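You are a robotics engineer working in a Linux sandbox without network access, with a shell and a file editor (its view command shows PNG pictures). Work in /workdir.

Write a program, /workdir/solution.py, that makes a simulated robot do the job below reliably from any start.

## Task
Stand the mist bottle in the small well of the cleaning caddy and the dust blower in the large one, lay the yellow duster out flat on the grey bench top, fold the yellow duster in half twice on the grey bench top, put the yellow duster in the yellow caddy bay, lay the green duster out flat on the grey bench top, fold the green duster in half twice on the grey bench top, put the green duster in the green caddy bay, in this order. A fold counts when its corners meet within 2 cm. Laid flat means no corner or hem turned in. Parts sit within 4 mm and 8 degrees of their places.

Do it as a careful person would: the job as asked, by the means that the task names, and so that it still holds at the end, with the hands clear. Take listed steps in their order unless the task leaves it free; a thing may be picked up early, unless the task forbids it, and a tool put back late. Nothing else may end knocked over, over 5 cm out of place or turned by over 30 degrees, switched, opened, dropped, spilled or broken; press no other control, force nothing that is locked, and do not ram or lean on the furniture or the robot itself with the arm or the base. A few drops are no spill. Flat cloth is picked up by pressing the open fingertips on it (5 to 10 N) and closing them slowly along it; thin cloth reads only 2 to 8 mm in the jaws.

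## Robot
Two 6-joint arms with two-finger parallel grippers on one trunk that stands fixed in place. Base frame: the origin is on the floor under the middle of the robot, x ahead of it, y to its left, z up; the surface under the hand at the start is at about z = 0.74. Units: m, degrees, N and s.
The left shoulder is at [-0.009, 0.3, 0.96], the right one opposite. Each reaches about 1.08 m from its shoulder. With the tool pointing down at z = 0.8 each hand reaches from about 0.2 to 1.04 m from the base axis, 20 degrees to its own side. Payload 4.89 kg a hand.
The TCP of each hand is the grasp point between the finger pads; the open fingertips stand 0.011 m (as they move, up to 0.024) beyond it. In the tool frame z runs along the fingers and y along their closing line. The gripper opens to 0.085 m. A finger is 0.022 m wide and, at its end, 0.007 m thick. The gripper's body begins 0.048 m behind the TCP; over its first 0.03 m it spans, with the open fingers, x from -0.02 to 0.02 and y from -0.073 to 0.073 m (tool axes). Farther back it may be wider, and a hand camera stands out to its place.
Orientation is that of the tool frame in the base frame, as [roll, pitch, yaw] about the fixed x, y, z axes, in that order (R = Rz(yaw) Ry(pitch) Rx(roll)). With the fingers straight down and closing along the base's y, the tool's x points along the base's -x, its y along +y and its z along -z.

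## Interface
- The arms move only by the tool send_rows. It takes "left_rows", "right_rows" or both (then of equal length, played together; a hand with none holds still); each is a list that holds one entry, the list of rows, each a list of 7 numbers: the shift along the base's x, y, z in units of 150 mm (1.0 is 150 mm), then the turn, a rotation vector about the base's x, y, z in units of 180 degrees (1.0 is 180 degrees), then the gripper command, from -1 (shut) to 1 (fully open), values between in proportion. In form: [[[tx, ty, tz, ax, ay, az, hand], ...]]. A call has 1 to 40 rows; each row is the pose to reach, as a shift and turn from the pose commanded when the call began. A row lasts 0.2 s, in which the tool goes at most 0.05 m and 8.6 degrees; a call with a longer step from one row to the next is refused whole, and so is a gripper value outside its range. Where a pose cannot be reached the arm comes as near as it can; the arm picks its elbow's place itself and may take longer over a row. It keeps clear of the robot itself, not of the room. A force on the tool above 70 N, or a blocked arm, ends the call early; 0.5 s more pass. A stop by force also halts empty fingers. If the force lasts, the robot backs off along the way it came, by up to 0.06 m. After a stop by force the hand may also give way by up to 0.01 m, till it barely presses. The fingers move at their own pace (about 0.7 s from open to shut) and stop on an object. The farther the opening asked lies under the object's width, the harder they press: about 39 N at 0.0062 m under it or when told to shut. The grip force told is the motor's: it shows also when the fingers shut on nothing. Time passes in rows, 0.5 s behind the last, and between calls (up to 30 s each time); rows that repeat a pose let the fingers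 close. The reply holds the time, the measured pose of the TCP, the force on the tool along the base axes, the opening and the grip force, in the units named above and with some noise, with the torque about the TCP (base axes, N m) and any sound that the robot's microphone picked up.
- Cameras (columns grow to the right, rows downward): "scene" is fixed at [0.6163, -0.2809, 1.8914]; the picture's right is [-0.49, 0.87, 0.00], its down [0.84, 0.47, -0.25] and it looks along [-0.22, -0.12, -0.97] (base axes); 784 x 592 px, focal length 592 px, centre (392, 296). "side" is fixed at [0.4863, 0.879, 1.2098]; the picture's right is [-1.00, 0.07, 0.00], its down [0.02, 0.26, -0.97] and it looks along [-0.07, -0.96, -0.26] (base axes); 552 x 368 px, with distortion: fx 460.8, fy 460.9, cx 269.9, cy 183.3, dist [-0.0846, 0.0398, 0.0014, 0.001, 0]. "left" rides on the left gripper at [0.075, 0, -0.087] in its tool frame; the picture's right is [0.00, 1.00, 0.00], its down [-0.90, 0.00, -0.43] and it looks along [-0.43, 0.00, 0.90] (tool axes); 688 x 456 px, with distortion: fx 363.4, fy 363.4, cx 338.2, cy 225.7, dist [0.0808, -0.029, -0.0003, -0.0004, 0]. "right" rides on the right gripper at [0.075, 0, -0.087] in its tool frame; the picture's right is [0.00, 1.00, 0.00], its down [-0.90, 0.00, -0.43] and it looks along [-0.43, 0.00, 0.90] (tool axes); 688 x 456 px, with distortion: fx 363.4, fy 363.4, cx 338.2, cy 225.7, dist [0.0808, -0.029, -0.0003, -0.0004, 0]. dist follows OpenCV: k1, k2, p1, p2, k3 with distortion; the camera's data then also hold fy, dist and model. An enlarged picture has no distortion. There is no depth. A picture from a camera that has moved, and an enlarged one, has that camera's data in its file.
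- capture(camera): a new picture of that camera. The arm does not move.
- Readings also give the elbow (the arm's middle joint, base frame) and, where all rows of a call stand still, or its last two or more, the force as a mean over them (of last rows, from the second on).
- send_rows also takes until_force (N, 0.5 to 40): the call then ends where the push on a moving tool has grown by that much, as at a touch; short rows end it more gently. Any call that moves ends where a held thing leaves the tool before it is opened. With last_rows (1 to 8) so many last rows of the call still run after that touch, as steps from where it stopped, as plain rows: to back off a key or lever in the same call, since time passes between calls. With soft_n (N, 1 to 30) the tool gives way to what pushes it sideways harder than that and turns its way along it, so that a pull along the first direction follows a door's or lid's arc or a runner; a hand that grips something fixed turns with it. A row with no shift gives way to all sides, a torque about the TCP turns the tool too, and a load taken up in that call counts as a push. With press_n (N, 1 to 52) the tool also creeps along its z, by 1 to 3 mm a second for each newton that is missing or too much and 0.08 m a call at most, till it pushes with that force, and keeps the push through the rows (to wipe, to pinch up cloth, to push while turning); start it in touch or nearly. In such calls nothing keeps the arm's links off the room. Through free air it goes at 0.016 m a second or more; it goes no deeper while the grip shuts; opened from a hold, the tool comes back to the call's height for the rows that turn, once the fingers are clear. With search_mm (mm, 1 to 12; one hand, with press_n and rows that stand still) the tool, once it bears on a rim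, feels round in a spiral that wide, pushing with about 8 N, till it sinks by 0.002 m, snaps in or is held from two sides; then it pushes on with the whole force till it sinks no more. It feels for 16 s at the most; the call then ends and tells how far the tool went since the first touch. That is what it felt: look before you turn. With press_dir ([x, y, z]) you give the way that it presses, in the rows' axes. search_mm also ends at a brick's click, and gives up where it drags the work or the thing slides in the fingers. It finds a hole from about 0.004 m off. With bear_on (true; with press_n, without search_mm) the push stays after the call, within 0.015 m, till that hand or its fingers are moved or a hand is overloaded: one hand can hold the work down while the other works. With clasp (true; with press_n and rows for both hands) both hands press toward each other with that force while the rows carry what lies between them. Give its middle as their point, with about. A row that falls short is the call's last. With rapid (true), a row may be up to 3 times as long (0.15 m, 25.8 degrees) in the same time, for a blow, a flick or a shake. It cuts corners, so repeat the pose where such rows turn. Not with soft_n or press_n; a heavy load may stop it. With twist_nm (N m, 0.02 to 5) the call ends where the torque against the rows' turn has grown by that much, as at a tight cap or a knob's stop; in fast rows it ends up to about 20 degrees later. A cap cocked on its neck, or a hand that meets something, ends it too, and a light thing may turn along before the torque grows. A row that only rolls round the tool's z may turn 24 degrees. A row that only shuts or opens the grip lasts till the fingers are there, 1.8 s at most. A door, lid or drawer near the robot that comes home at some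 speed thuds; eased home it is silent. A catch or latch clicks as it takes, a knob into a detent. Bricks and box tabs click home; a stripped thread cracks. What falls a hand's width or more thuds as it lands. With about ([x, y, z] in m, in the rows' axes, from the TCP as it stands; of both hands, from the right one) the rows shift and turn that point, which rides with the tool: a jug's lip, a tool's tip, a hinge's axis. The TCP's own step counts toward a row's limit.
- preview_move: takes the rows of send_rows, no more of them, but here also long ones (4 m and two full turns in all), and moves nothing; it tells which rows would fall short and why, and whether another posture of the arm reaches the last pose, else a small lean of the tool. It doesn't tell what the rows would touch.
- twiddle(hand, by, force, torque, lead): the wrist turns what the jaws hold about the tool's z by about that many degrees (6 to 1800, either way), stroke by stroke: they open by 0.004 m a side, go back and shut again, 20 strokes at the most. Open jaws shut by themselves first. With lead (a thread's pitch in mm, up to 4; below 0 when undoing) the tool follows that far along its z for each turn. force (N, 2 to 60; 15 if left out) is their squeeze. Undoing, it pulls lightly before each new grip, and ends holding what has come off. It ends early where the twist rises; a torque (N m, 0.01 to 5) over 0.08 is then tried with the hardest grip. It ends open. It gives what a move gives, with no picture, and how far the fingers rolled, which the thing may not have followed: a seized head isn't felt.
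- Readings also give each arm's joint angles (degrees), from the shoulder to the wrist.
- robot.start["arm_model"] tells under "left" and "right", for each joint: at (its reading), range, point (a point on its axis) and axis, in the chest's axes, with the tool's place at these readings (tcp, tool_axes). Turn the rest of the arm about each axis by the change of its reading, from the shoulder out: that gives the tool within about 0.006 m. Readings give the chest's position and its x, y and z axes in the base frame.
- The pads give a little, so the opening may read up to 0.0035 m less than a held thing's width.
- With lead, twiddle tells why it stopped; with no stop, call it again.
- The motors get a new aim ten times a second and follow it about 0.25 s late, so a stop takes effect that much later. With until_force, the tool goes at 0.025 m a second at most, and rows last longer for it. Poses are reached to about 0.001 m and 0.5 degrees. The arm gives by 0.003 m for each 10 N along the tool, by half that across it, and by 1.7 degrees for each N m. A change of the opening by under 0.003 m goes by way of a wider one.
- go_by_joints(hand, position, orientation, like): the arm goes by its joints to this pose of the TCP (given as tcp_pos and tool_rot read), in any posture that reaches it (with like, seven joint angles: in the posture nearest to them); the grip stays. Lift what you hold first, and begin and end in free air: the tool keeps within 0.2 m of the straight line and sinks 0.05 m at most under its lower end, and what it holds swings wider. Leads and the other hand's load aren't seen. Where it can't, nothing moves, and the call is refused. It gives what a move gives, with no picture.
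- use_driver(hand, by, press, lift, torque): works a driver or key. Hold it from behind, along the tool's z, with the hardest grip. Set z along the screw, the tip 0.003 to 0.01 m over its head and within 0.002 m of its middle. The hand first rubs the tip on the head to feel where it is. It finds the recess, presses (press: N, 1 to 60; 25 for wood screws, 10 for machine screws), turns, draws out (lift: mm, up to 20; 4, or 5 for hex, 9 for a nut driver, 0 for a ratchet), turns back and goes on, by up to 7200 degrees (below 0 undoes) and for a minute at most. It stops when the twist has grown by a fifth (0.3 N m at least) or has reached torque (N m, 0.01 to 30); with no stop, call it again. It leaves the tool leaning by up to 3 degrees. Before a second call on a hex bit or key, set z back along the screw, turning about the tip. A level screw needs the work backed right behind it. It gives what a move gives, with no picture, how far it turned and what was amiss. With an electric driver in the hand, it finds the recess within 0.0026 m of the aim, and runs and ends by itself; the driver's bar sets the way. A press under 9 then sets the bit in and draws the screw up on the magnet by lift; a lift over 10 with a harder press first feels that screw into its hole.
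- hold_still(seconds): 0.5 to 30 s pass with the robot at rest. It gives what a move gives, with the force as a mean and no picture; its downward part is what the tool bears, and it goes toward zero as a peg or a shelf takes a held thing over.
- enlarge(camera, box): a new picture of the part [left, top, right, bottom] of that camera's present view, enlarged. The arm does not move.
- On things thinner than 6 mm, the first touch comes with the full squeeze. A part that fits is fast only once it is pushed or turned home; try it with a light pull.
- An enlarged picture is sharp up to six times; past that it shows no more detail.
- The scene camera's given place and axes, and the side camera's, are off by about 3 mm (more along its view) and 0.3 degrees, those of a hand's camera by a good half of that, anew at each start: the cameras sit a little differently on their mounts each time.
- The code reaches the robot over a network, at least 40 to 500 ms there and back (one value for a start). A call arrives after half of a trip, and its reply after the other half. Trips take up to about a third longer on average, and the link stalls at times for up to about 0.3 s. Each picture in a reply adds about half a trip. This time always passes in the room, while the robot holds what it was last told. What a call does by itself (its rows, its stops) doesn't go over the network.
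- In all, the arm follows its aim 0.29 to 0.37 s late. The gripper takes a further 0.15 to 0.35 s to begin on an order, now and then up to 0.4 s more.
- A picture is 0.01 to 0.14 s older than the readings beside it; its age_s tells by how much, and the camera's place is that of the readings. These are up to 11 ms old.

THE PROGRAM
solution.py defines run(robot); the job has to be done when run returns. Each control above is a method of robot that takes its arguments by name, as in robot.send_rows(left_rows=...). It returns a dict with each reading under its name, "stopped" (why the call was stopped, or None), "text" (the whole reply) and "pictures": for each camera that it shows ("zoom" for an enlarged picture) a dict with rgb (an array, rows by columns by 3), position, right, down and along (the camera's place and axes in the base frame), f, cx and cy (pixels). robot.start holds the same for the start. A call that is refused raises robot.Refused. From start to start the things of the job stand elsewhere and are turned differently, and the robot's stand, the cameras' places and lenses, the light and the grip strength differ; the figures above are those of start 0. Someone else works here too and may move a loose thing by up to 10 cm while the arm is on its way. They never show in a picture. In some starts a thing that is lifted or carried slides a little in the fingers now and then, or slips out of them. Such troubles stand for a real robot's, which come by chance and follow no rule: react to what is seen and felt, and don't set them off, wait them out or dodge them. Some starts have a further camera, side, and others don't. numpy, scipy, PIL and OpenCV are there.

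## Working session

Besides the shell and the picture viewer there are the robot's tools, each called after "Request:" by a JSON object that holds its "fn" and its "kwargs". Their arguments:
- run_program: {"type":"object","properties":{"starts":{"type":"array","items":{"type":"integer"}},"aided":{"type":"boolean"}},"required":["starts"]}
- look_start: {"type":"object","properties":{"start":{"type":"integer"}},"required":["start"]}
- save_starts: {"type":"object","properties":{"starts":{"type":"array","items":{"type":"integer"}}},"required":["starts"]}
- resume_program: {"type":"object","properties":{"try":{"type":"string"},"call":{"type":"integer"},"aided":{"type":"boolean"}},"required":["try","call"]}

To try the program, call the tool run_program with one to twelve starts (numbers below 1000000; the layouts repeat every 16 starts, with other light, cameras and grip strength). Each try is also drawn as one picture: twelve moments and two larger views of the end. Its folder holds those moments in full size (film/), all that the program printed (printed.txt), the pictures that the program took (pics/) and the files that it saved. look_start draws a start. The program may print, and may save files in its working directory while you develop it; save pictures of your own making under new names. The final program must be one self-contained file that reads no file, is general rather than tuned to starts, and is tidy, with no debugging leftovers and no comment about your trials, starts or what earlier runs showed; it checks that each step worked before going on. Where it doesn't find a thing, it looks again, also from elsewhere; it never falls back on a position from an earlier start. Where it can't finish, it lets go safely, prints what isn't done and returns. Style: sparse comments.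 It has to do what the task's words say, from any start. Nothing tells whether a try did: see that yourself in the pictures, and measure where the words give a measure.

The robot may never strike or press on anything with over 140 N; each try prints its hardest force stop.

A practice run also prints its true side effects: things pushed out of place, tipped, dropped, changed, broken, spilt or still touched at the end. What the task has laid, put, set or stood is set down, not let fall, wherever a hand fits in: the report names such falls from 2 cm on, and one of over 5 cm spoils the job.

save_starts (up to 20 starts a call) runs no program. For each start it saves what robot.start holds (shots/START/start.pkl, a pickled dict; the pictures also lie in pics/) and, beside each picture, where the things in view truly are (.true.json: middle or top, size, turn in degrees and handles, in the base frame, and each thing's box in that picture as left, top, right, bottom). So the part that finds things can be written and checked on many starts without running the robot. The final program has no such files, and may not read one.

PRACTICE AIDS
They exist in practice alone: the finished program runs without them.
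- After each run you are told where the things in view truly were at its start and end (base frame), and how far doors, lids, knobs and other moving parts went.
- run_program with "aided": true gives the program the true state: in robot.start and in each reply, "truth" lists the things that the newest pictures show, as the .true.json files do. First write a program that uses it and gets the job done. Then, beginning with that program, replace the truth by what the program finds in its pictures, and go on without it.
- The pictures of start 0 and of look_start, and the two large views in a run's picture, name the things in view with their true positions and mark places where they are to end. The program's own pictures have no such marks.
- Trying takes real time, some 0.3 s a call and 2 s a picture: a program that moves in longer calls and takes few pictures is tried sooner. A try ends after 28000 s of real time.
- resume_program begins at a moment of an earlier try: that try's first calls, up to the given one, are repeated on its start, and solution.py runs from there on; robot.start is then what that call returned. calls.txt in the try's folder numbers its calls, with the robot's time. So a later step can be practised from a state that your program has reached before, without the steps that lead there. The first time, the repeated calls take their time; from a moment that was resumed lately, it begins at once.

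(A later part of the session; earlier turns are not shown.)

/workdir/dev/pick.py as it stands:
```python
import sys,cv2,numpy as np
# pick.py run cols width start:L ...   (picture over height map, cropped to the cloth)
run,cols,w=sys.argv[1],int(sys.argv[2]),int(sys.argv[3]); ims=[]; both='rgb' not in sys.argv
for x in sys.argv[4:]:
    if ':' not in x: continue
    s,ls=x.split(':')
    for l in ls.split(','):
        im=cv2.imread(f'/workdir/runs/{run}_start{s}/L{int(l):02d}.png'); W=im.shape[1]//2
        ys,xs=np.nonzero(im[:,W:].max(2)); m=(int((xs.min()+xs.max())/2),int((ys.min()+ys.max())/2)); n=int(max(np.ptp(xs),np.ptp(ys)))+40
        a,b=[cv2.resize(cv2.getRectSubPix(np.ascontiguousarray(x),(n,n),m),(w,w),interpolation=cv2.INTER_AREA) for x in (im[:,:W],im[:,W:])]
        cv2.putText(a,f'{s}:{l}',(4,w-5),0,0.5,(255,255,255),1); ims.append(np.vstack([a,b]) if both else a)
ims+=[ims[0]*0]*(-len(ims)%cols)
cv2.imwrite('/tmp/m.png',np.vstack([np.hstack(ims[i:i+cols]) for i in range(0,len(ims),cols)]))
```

View /tmp/m.png

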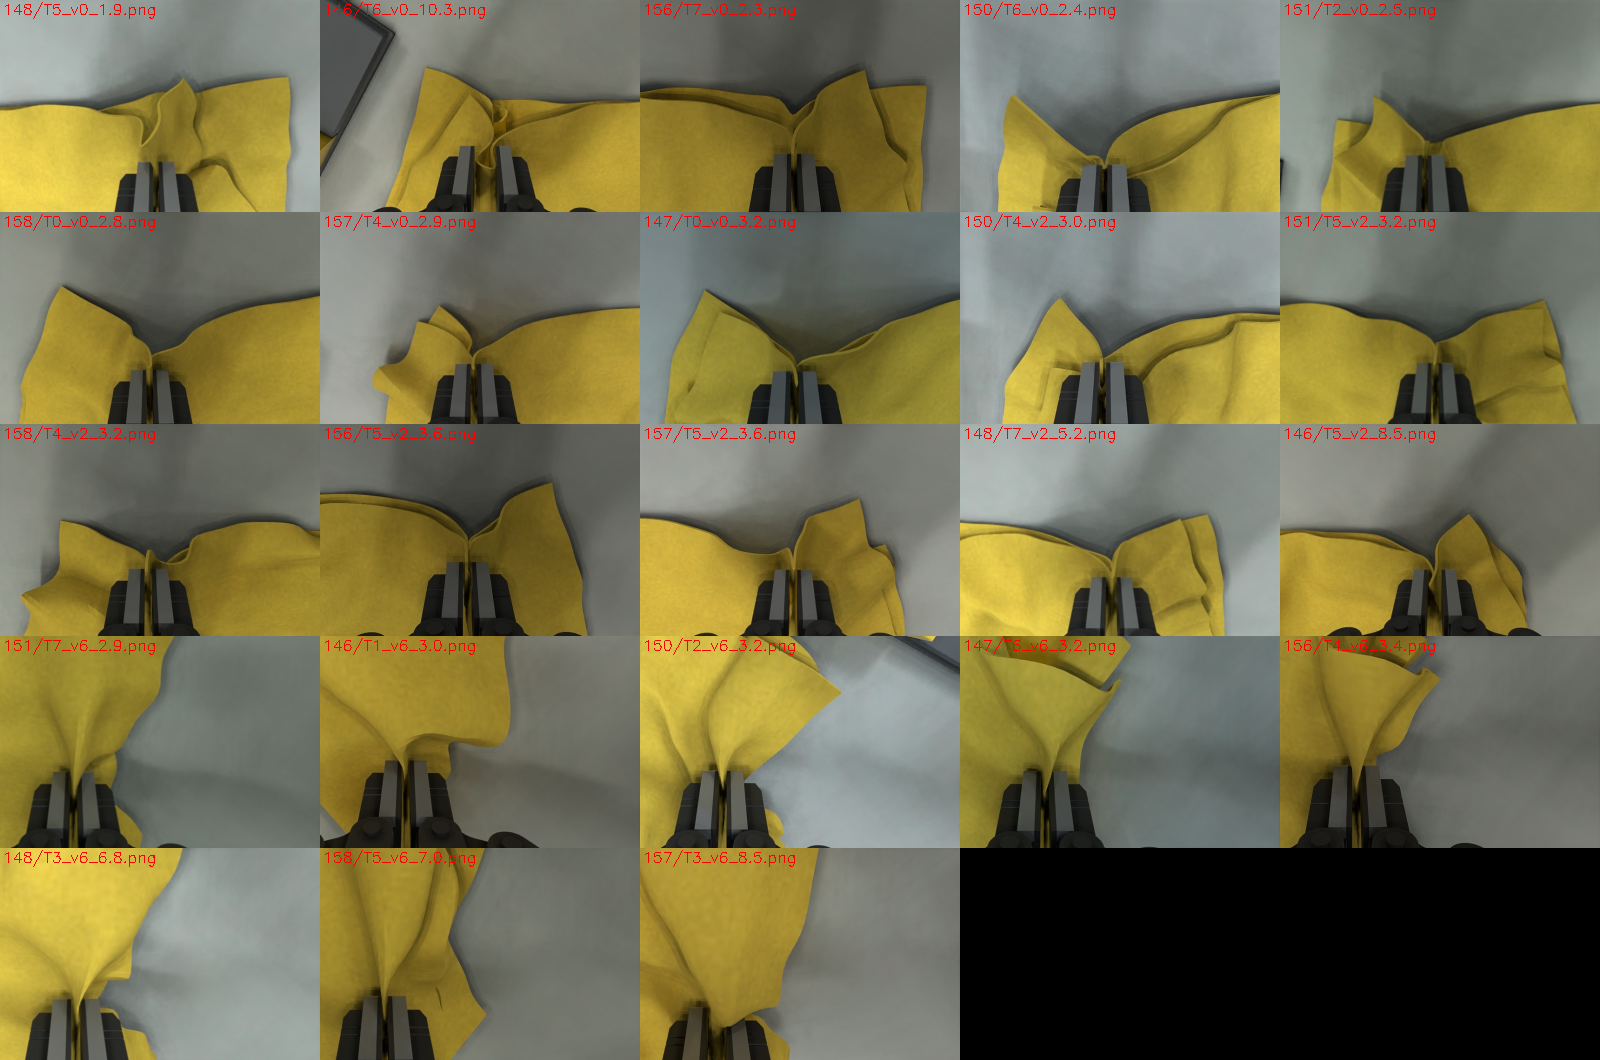

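```bash
cd /workdir; python3 dev/pick.py 024 8 200 228:7,8,9,19,20,21,35,36 235:6,7,8,9 227:27,28,29 239:35 208:9,10,11,12,13,14,15,16; grep -h -E "look L0[789]|taut|pinched" runs/024_start228/log.txt | sed -n 14,34p | cut -c1-200
```

```text
[277|669|c119] pinched left [0.7388, -0.0742, 0.7675] [-180.0, 16.2, 132.5] F[-1.0, -0.6, 6.9] w=0.002 ff=31.3
[277|669|c119] pinched right [0.9211, -0.0737, 0.7664] [179.8, 8.4, -131.3] F[1.1, -0.9, 5.6] w=0.0025 ff=31.3
[282|688|c121] taut 0.1948 pull 1.65 spin -91.54 away False 0.002 0.0025
[292|722|c127] unpinched left [0.7346, 0.1168, 0.7633] [-179.9, 16.0, 41.1] F[-0.2, -1.1, 0.7] w=0.0493 ff=0.1
[292|722|c127] unpinched right [0.7298, -0.1122, 0.7634] [-179.9, 7.9, 137.6] F[0.9, 0.5, 2.2] w=0.0501 ff=0.0
[317|766|c135] pinched left [0.8343, 0.129, 0.7658] [179.7, -0.1, 92.1] F[0.22, 0.03, 2.06] w=0.0024 ff=31.3
[317|766|c135] pinched right [0.8447, -0.1346, 0.7654] [-179.8, 0.3, -87.8] F[-0.53, 0.85, 10.27] w=0.0027 ff=31.7
[321|777|c137] tauten 0.005962 2.198
[339|818|c145] look L07 right area 0.4963 sides [0.291,0.145,0.293,0.145] top 0.07454 wavy 0.005674 blunt [0.007,0.006,0.001,0.005] keen [64.,70.,61.,48.] gaps 1 1
[344|825|c149] look L08 right area 0.497 sides [0.292,0.145,0.293,0.145] top 0.05695 wavy 0.005639 blunt [0.006,0.007,0.001,0.006] keen [70.,65.,57.,48.] gaps 1 1
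[358|865|c154] pinched left [0.9406, 0.0403, 0.7681] [179.7, 16.1, 142.3] F[0.14, 0.01, 2.06] w=0.003 ff=31.7
[358|865|c154] pinched right [0.7644, -0.0206, 0.7665] [179.9, 0.1, -122.4] F[-1.17, 0.62, 5.5] w=0.0031 ff=31.6
[363|888|c156] taut 0.2002 pull 1.5 spin 71.68 away False 0.003 0.0031
[373|933|c162] unpinched left [0.7383, 0.1152, 0.7644] [-179.6, 15.8, -145.4] F[0.5, -2.7, 5.2] w=0.0511 ff=1.2
[373|933|c162] unpinched right [0.7325, -0.112, 0.763] [179.9, 0.3, -50.7] F[1.0, 2.1, 2.8] w=0.0504 ff=0.5
[380|945|c166] look L09 right area 0.4815 sides [0.145,0.28,0.14,0.29] top 0.02104 wavy 0.00933 blunt [0.001,0.011,0.002,0.002] keen [54.,75.,64.,83.] gaps 1 0.1908
[392|988|c171] pinched left [0.7582, 0.0923, 0.7665] [179.8, 0.2, -147.0] F[-0.12, -0.04, 2.26] w=0.0039 ff=31.9
[392|988|c171] pinched right [0.7457, -0.0942, 0.7663] [179.8, 0.0, 133.5] F[0.09, -0.25, 2.38] w=0.0029 ff=31.5
[397|1016|c173] taut 0.1974 pull 2 spin 3.19 away False 0.0039 0.0029
[407|1075|c179] unpinched left [0.734, 0.1151, 0.7627] [179.9, 0.3, -143.7] F[0.2, -1.5, 4.6] w=0.0509 ff=1.5
[407|1075|c179] unpinched right [0.7327, -0.1112, 0.7624] [179.6, -0.2, 136.7] F[1.4, 1.8, 6.4] w=0.0502 ff=2.3
```

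View /tmp/m.png

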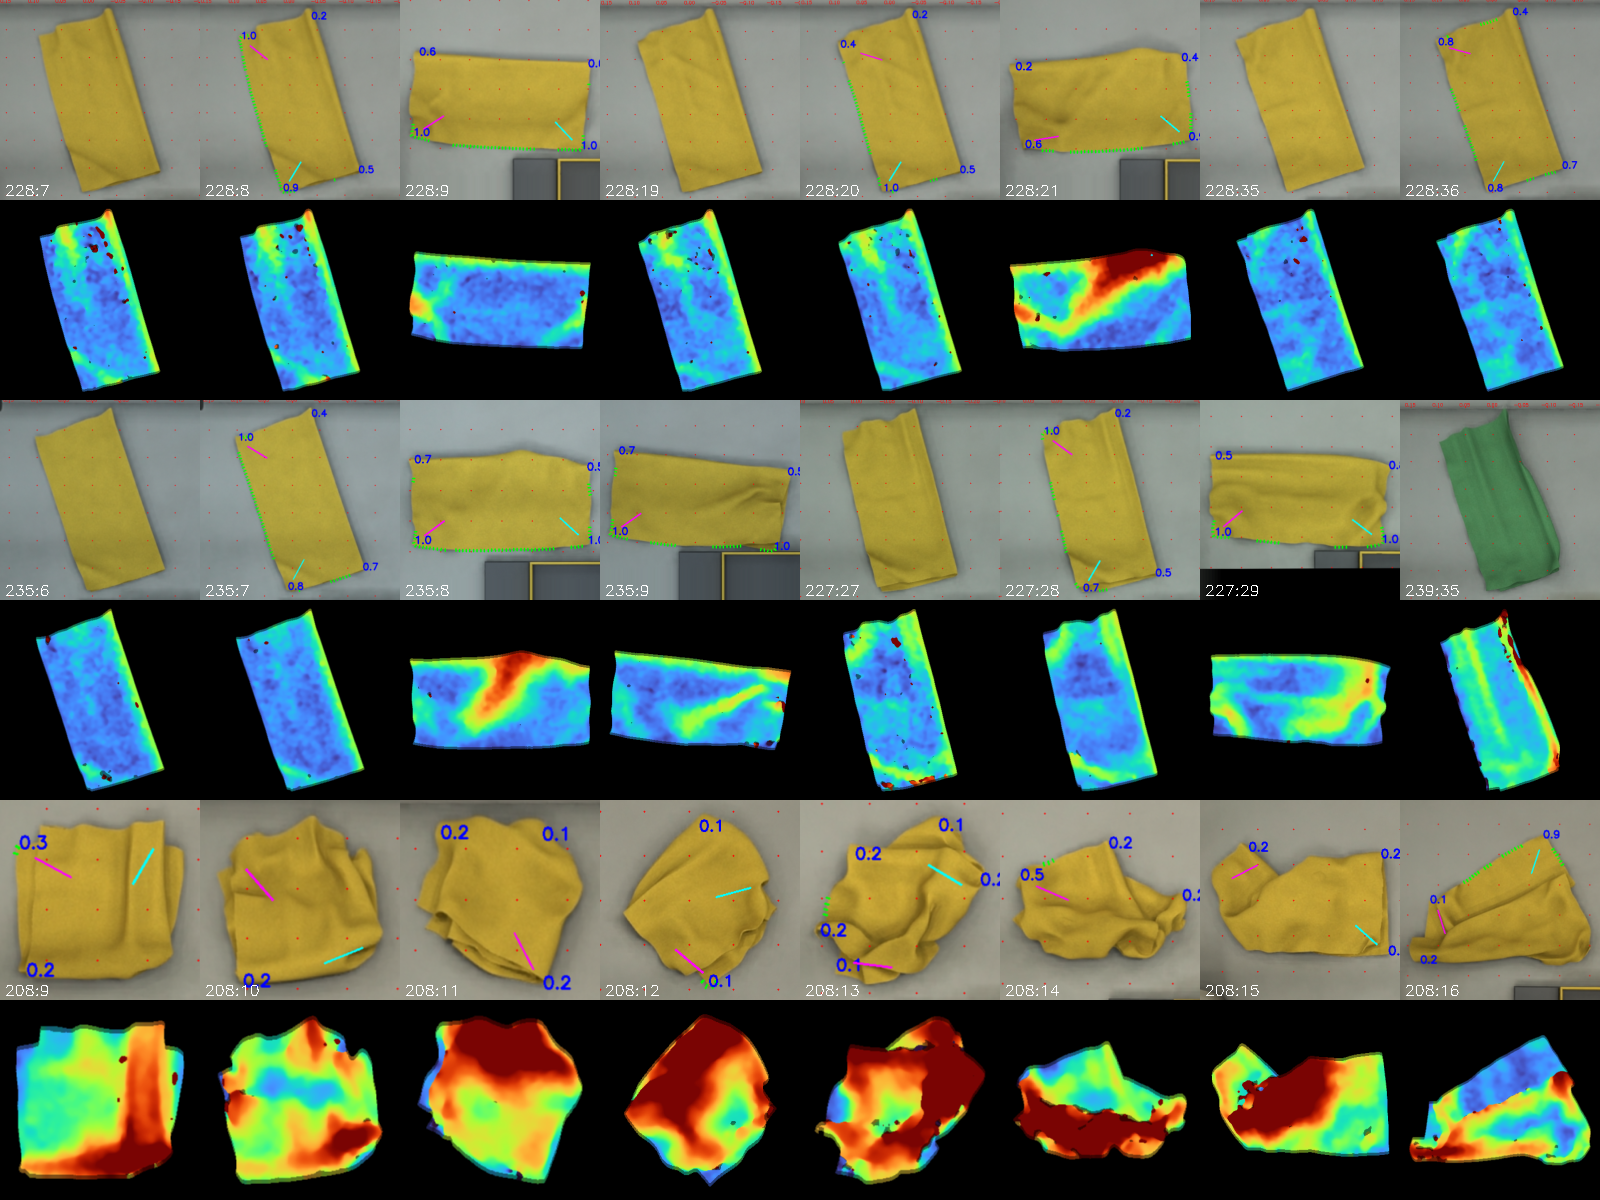

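```bash
cd /workdir; python3 dev/pick.py 024 8 200 239:10,11,12,13,16,17,20,21 230:4,5,6,7,8,9 228:26,27 228:29,30,31,32,33 208:18,19 213:17; grep -h -E "look L(1[0-9]|2[0-4])" runs/024_start239/log.txt | cut -c1-200;  grep -h -E "look L0[4-9]" runs/024_start230/log.txt | cut -c1-200; grep -h -E "look L(2[3-9]|3[0-3])" runs/024_start228/log.txt | cut -c1-200
```

```text
[458|1235|c193] look L10 right area 0.936 sides [0.283,0.29,0.28,0.269] top 0.01398 wavy 0.007329 blunt [0.003,0.009,0.001,0.002] keen [66.,71.,67.,68.] gaps 0.2784 0.3368
[474|1264|c202] look L11 right area 0.9768 sides [0.29,0.298,0.287,0.272] top 0.01462 wavy 0.006832 blunt [0.001,0.009,0.001,0.001] keen [65.,71.,72.,61.] gaps 0.2959 0.3466
[491|1294|c211] look L12 right area 0.9492 sides [0.283,0.297,0.279,0.27] top 0.01637 wavy 0.006858 blunt [0.003,0.008,0.,0.008] keen [74.,69.,71.,66.] gaps 0.2962 0.3365
[510|1329|c221] look L13 right area 0.9504 sides [0.286,0.294,0.284,0.269] top 0.01286 wavy 0.006039 blunt [0.001,0.007,0.001,0.007] keen [58.,71.,69.,63.] gaps 0.2909 0.3398
[528|1366|c231] look L14 right area 0.9523 sides [0.286,0.293,0.284,0.27] top 0.01328 wavy 0.005273 blunt [0.002,0.006,0.001,0.005] keen [60.,69.,69.,70.] gaps 0.29 0.341
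[545|1397|c240] look L15 right area 0.9521 sides [0.289,0.292,0.283,0.27] top 0.01467 wavy 0.005413 blunt [0.001,0.007,0.001,0.003] keen [60.,69.,64.,72.] gaps 0.2881 0.3414
[576|1489|c256] look L16 right area 0.9703 sides [0.296,0.299,0.282,0.269] top 0.01407 wavy 0.007709 blunt [0.004,0.01,0.004,0.001] keen [52.,70.,57.,71.] gaps 0.2966 0.3487
[594|1520|c266] look L17 right area 0.9588 sides [0.288,0.295,0.286,0.268] top 0.01365 wavy 0.007479 blunt [0.001,0.01,0.004,0.] keen [61.,70.,59.,78.] gaps 0.2908 0.3421
[610|1547|c275] look L18 right area 0.9695 sides [0.291,0.297,0.286,0.271] top 0.01443 wavy 0.007431 blunt [0.002,0.01,0.004,0.] keen [52.,72.,60.,84.] gaps 0.2946 0.3442
[626|1579|c284] look L19 right area 0.9664 sides [0.289,0.295,0.287,0.271] top 0.01358 wavy 0.007249 blunt [0.001,0.009,0.004,0.] keen [55.,75.,59.,84.] gaps 0.2932 0.3439
[644|1615|c294] look L20 right area 0.9673 sides [0.289,0.296,0.286,0.272] top 0.01356 wavy 0.007519 blunt [0.001,0.009,0.004,0.001] keen [67.,70.,59.,85.] gaps 0.294 0.343
[660|1645|c303] look L21 right area 0.9674 sides [0.29,0.296,0.287,0.271] top 0.01539 wavy 0.007556 blunt [0.001,0.01,0.004,0.001] keen [66.,70.,58.,83.] gaps 0.2939 0.3423
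[678|1677|c312] look L22 right area 0.9334 sides [0.283,0.29,0.279,0.268] top 0.01352 wavy 0.006314 blunt [0.004,0.008,0.002,0.003] keen [57.,69.,67.,82.] gaps 0.2816 0.3387
[710|1776|c328] look L23 right area 0.9757 sides [0.284,0.291,0.29,0.291] top 0.01342 wavy 0.01927 blunt [0.023,0.004,0.,0.002] keen [58.,75.,65.,83.] gaps 0.2957 0.3519
[727|1805|c337] look L24 right area 0.9423 sides [0.283,0.285,0.279,0.283] top 0.01318 wavy 0.01028 blunt [0.013,0.004,0.002,0.001] keen [53.,72.,69.,79.] gaps 0.281 0.3358
[282|653|c105] look L04 right area 0.8587 sides [0.291,0.279,0.29,0.226] top 0.02896 wavy 0.01111 blunt [0.004,0.006,0.005,0.006] keen [64.,66.,79.,68.] gaps 0.2895 0.3222
[310|708|c119] look L05 right area 0.8727 sides [0.286,0.279,0.289,0.234] top 0.02629 wavy 0.01276 blunt [0.001,0.004,0.003,0.007] keen [74.,64.,69.,74.] gaps 0.2945 0.3254
[338|755|c133] look L06 right area 0.8721 sides [0.286,0.277,0.286,0.236] top 0.02354 wavy 0.014 blunt [0.001,0.004,0.003,0.005] keen [75.,60.,65.,75.] gaps 0.2936 0.3216
[366|803|c147] look L07 right area 0.8686 sides [0.286,0.275,0.284,0.237] top 0.03691 wavy 0.01585 blunt [0.001,0.003,0.005,0.004] keen [82.,63.,69.,70.] gaps 1 0.3162
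[394|860|c161] look L08 right area 0.8822 sides [0.281,0.274,0.286,0.248] top 0.05318 wavy 0.01744 blunt [0.001,0.003,0.006,0.002] keen [84.,61.,67.,74.] gaps 1 1
[422|915|c175] look L09 right area 0.9742 sides [0.283,0.288,0.286,0.291] top 0.01057 wavy 0.0101 blunt [0.012,0.003,0.006,0.001] keen [91.,64.,72.,77.] gaps 0.2986 0.3479
[760|2056|c351] look L23 right area 0.9503 sides [0.29,0.278,0.278,0.287] top 0.01429 wavy 0.01386 blunt [0.02,0.001,0.001,0.004] keen [59.,76.,63.,68.] gaps 0.2839 0.3464
[786|2095|c365] look L24 right area 0.9629 sides [0.285,0.283,0.284,0.287] top 0.04376 wavy 0.01206 blunt [0.017,0.001,0.001,0.005] keen [60.,76.,54.,66.] gaps 1 0.3458
[804|2126|c375] look L25 right area 0.9215 sides [0.284,0.274,0.275,0.285] top 0.04473 wavy 0.01472 blunt [0.023,0.003,0.002,0.001] keen [63.,81.,58.,67.] gaps 1 0.3344
[830|2166|c389] look L26 right area 0.9622 sides [0.288,0.281,0.281,0.29] top 0.04087 wavy 0.01343 blunt [0.02,0.002,0.001,0.002] keen [58.,67.,62.,60.] gaps 1 0.3483
[848|2193|c399] look L27 right area 0.9375 sides [0.286,0.275,0.277,0.287] top 0.01518 wavy 0.01402 blunt [0.02,0.002,0.003,0.001] keen [55.,72.,63.,64.] gaps 0.288 0.3415
[867|2220|c409] look L28 right area 0.9384 sides [0.278,0.275,0.281,0.29] top 0.04195 wavy 0.01077 blunt [0.016,0.002,0.002,0.001] keen [54.,70.,65.,66.] gaps 1 0.3407
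[905|2306|c426] look L29 right area 0.9376 sides [0.278,0.279,0.287,0.286] top 0.01931 wavy 0.01533 blunt [0.004,0.001,0.01,0.021] keen [75.,68.,71.,34.] gaps 0.2866 0.3423
[931|2354|c440] look L30 right area 0.9509 sides [0.286,0.285,0.275,0.285] top 0.01695 wavy 0.008475 blunt [0.005,0.002,0.002,0.012] keen [63.,61.,69.,48.] gaps 0.2844 0.3478
[951|2385|c450] look L31 right area 0.9054 sides [0.29,0.289,0.264,0.261] top 0.04838 wavy 0.01365 blunt [0.004,0.009,0.001,0.011] keen [64.,60.,76.,82.] gaps 1 0.3452
[969|2409|c459] look L32 right area 0.9164 sides [0.278,0.285,0.271,0.276] top 0.04387 wavy 0.01018 blunt [0.006,0.007,0.,0.002] keen [62.,60.,73.,83.] gaps 1 0.3398
[994|2451|c473] look L33 right area 0.9899 sides [0.288,0.289,0.288,0.289] top 0.0389 wavy 0.003698 blunt [0.005,0.002,0.001,0.002] keen [64.,64.,73.,78.] gaps 1 0.3553
```

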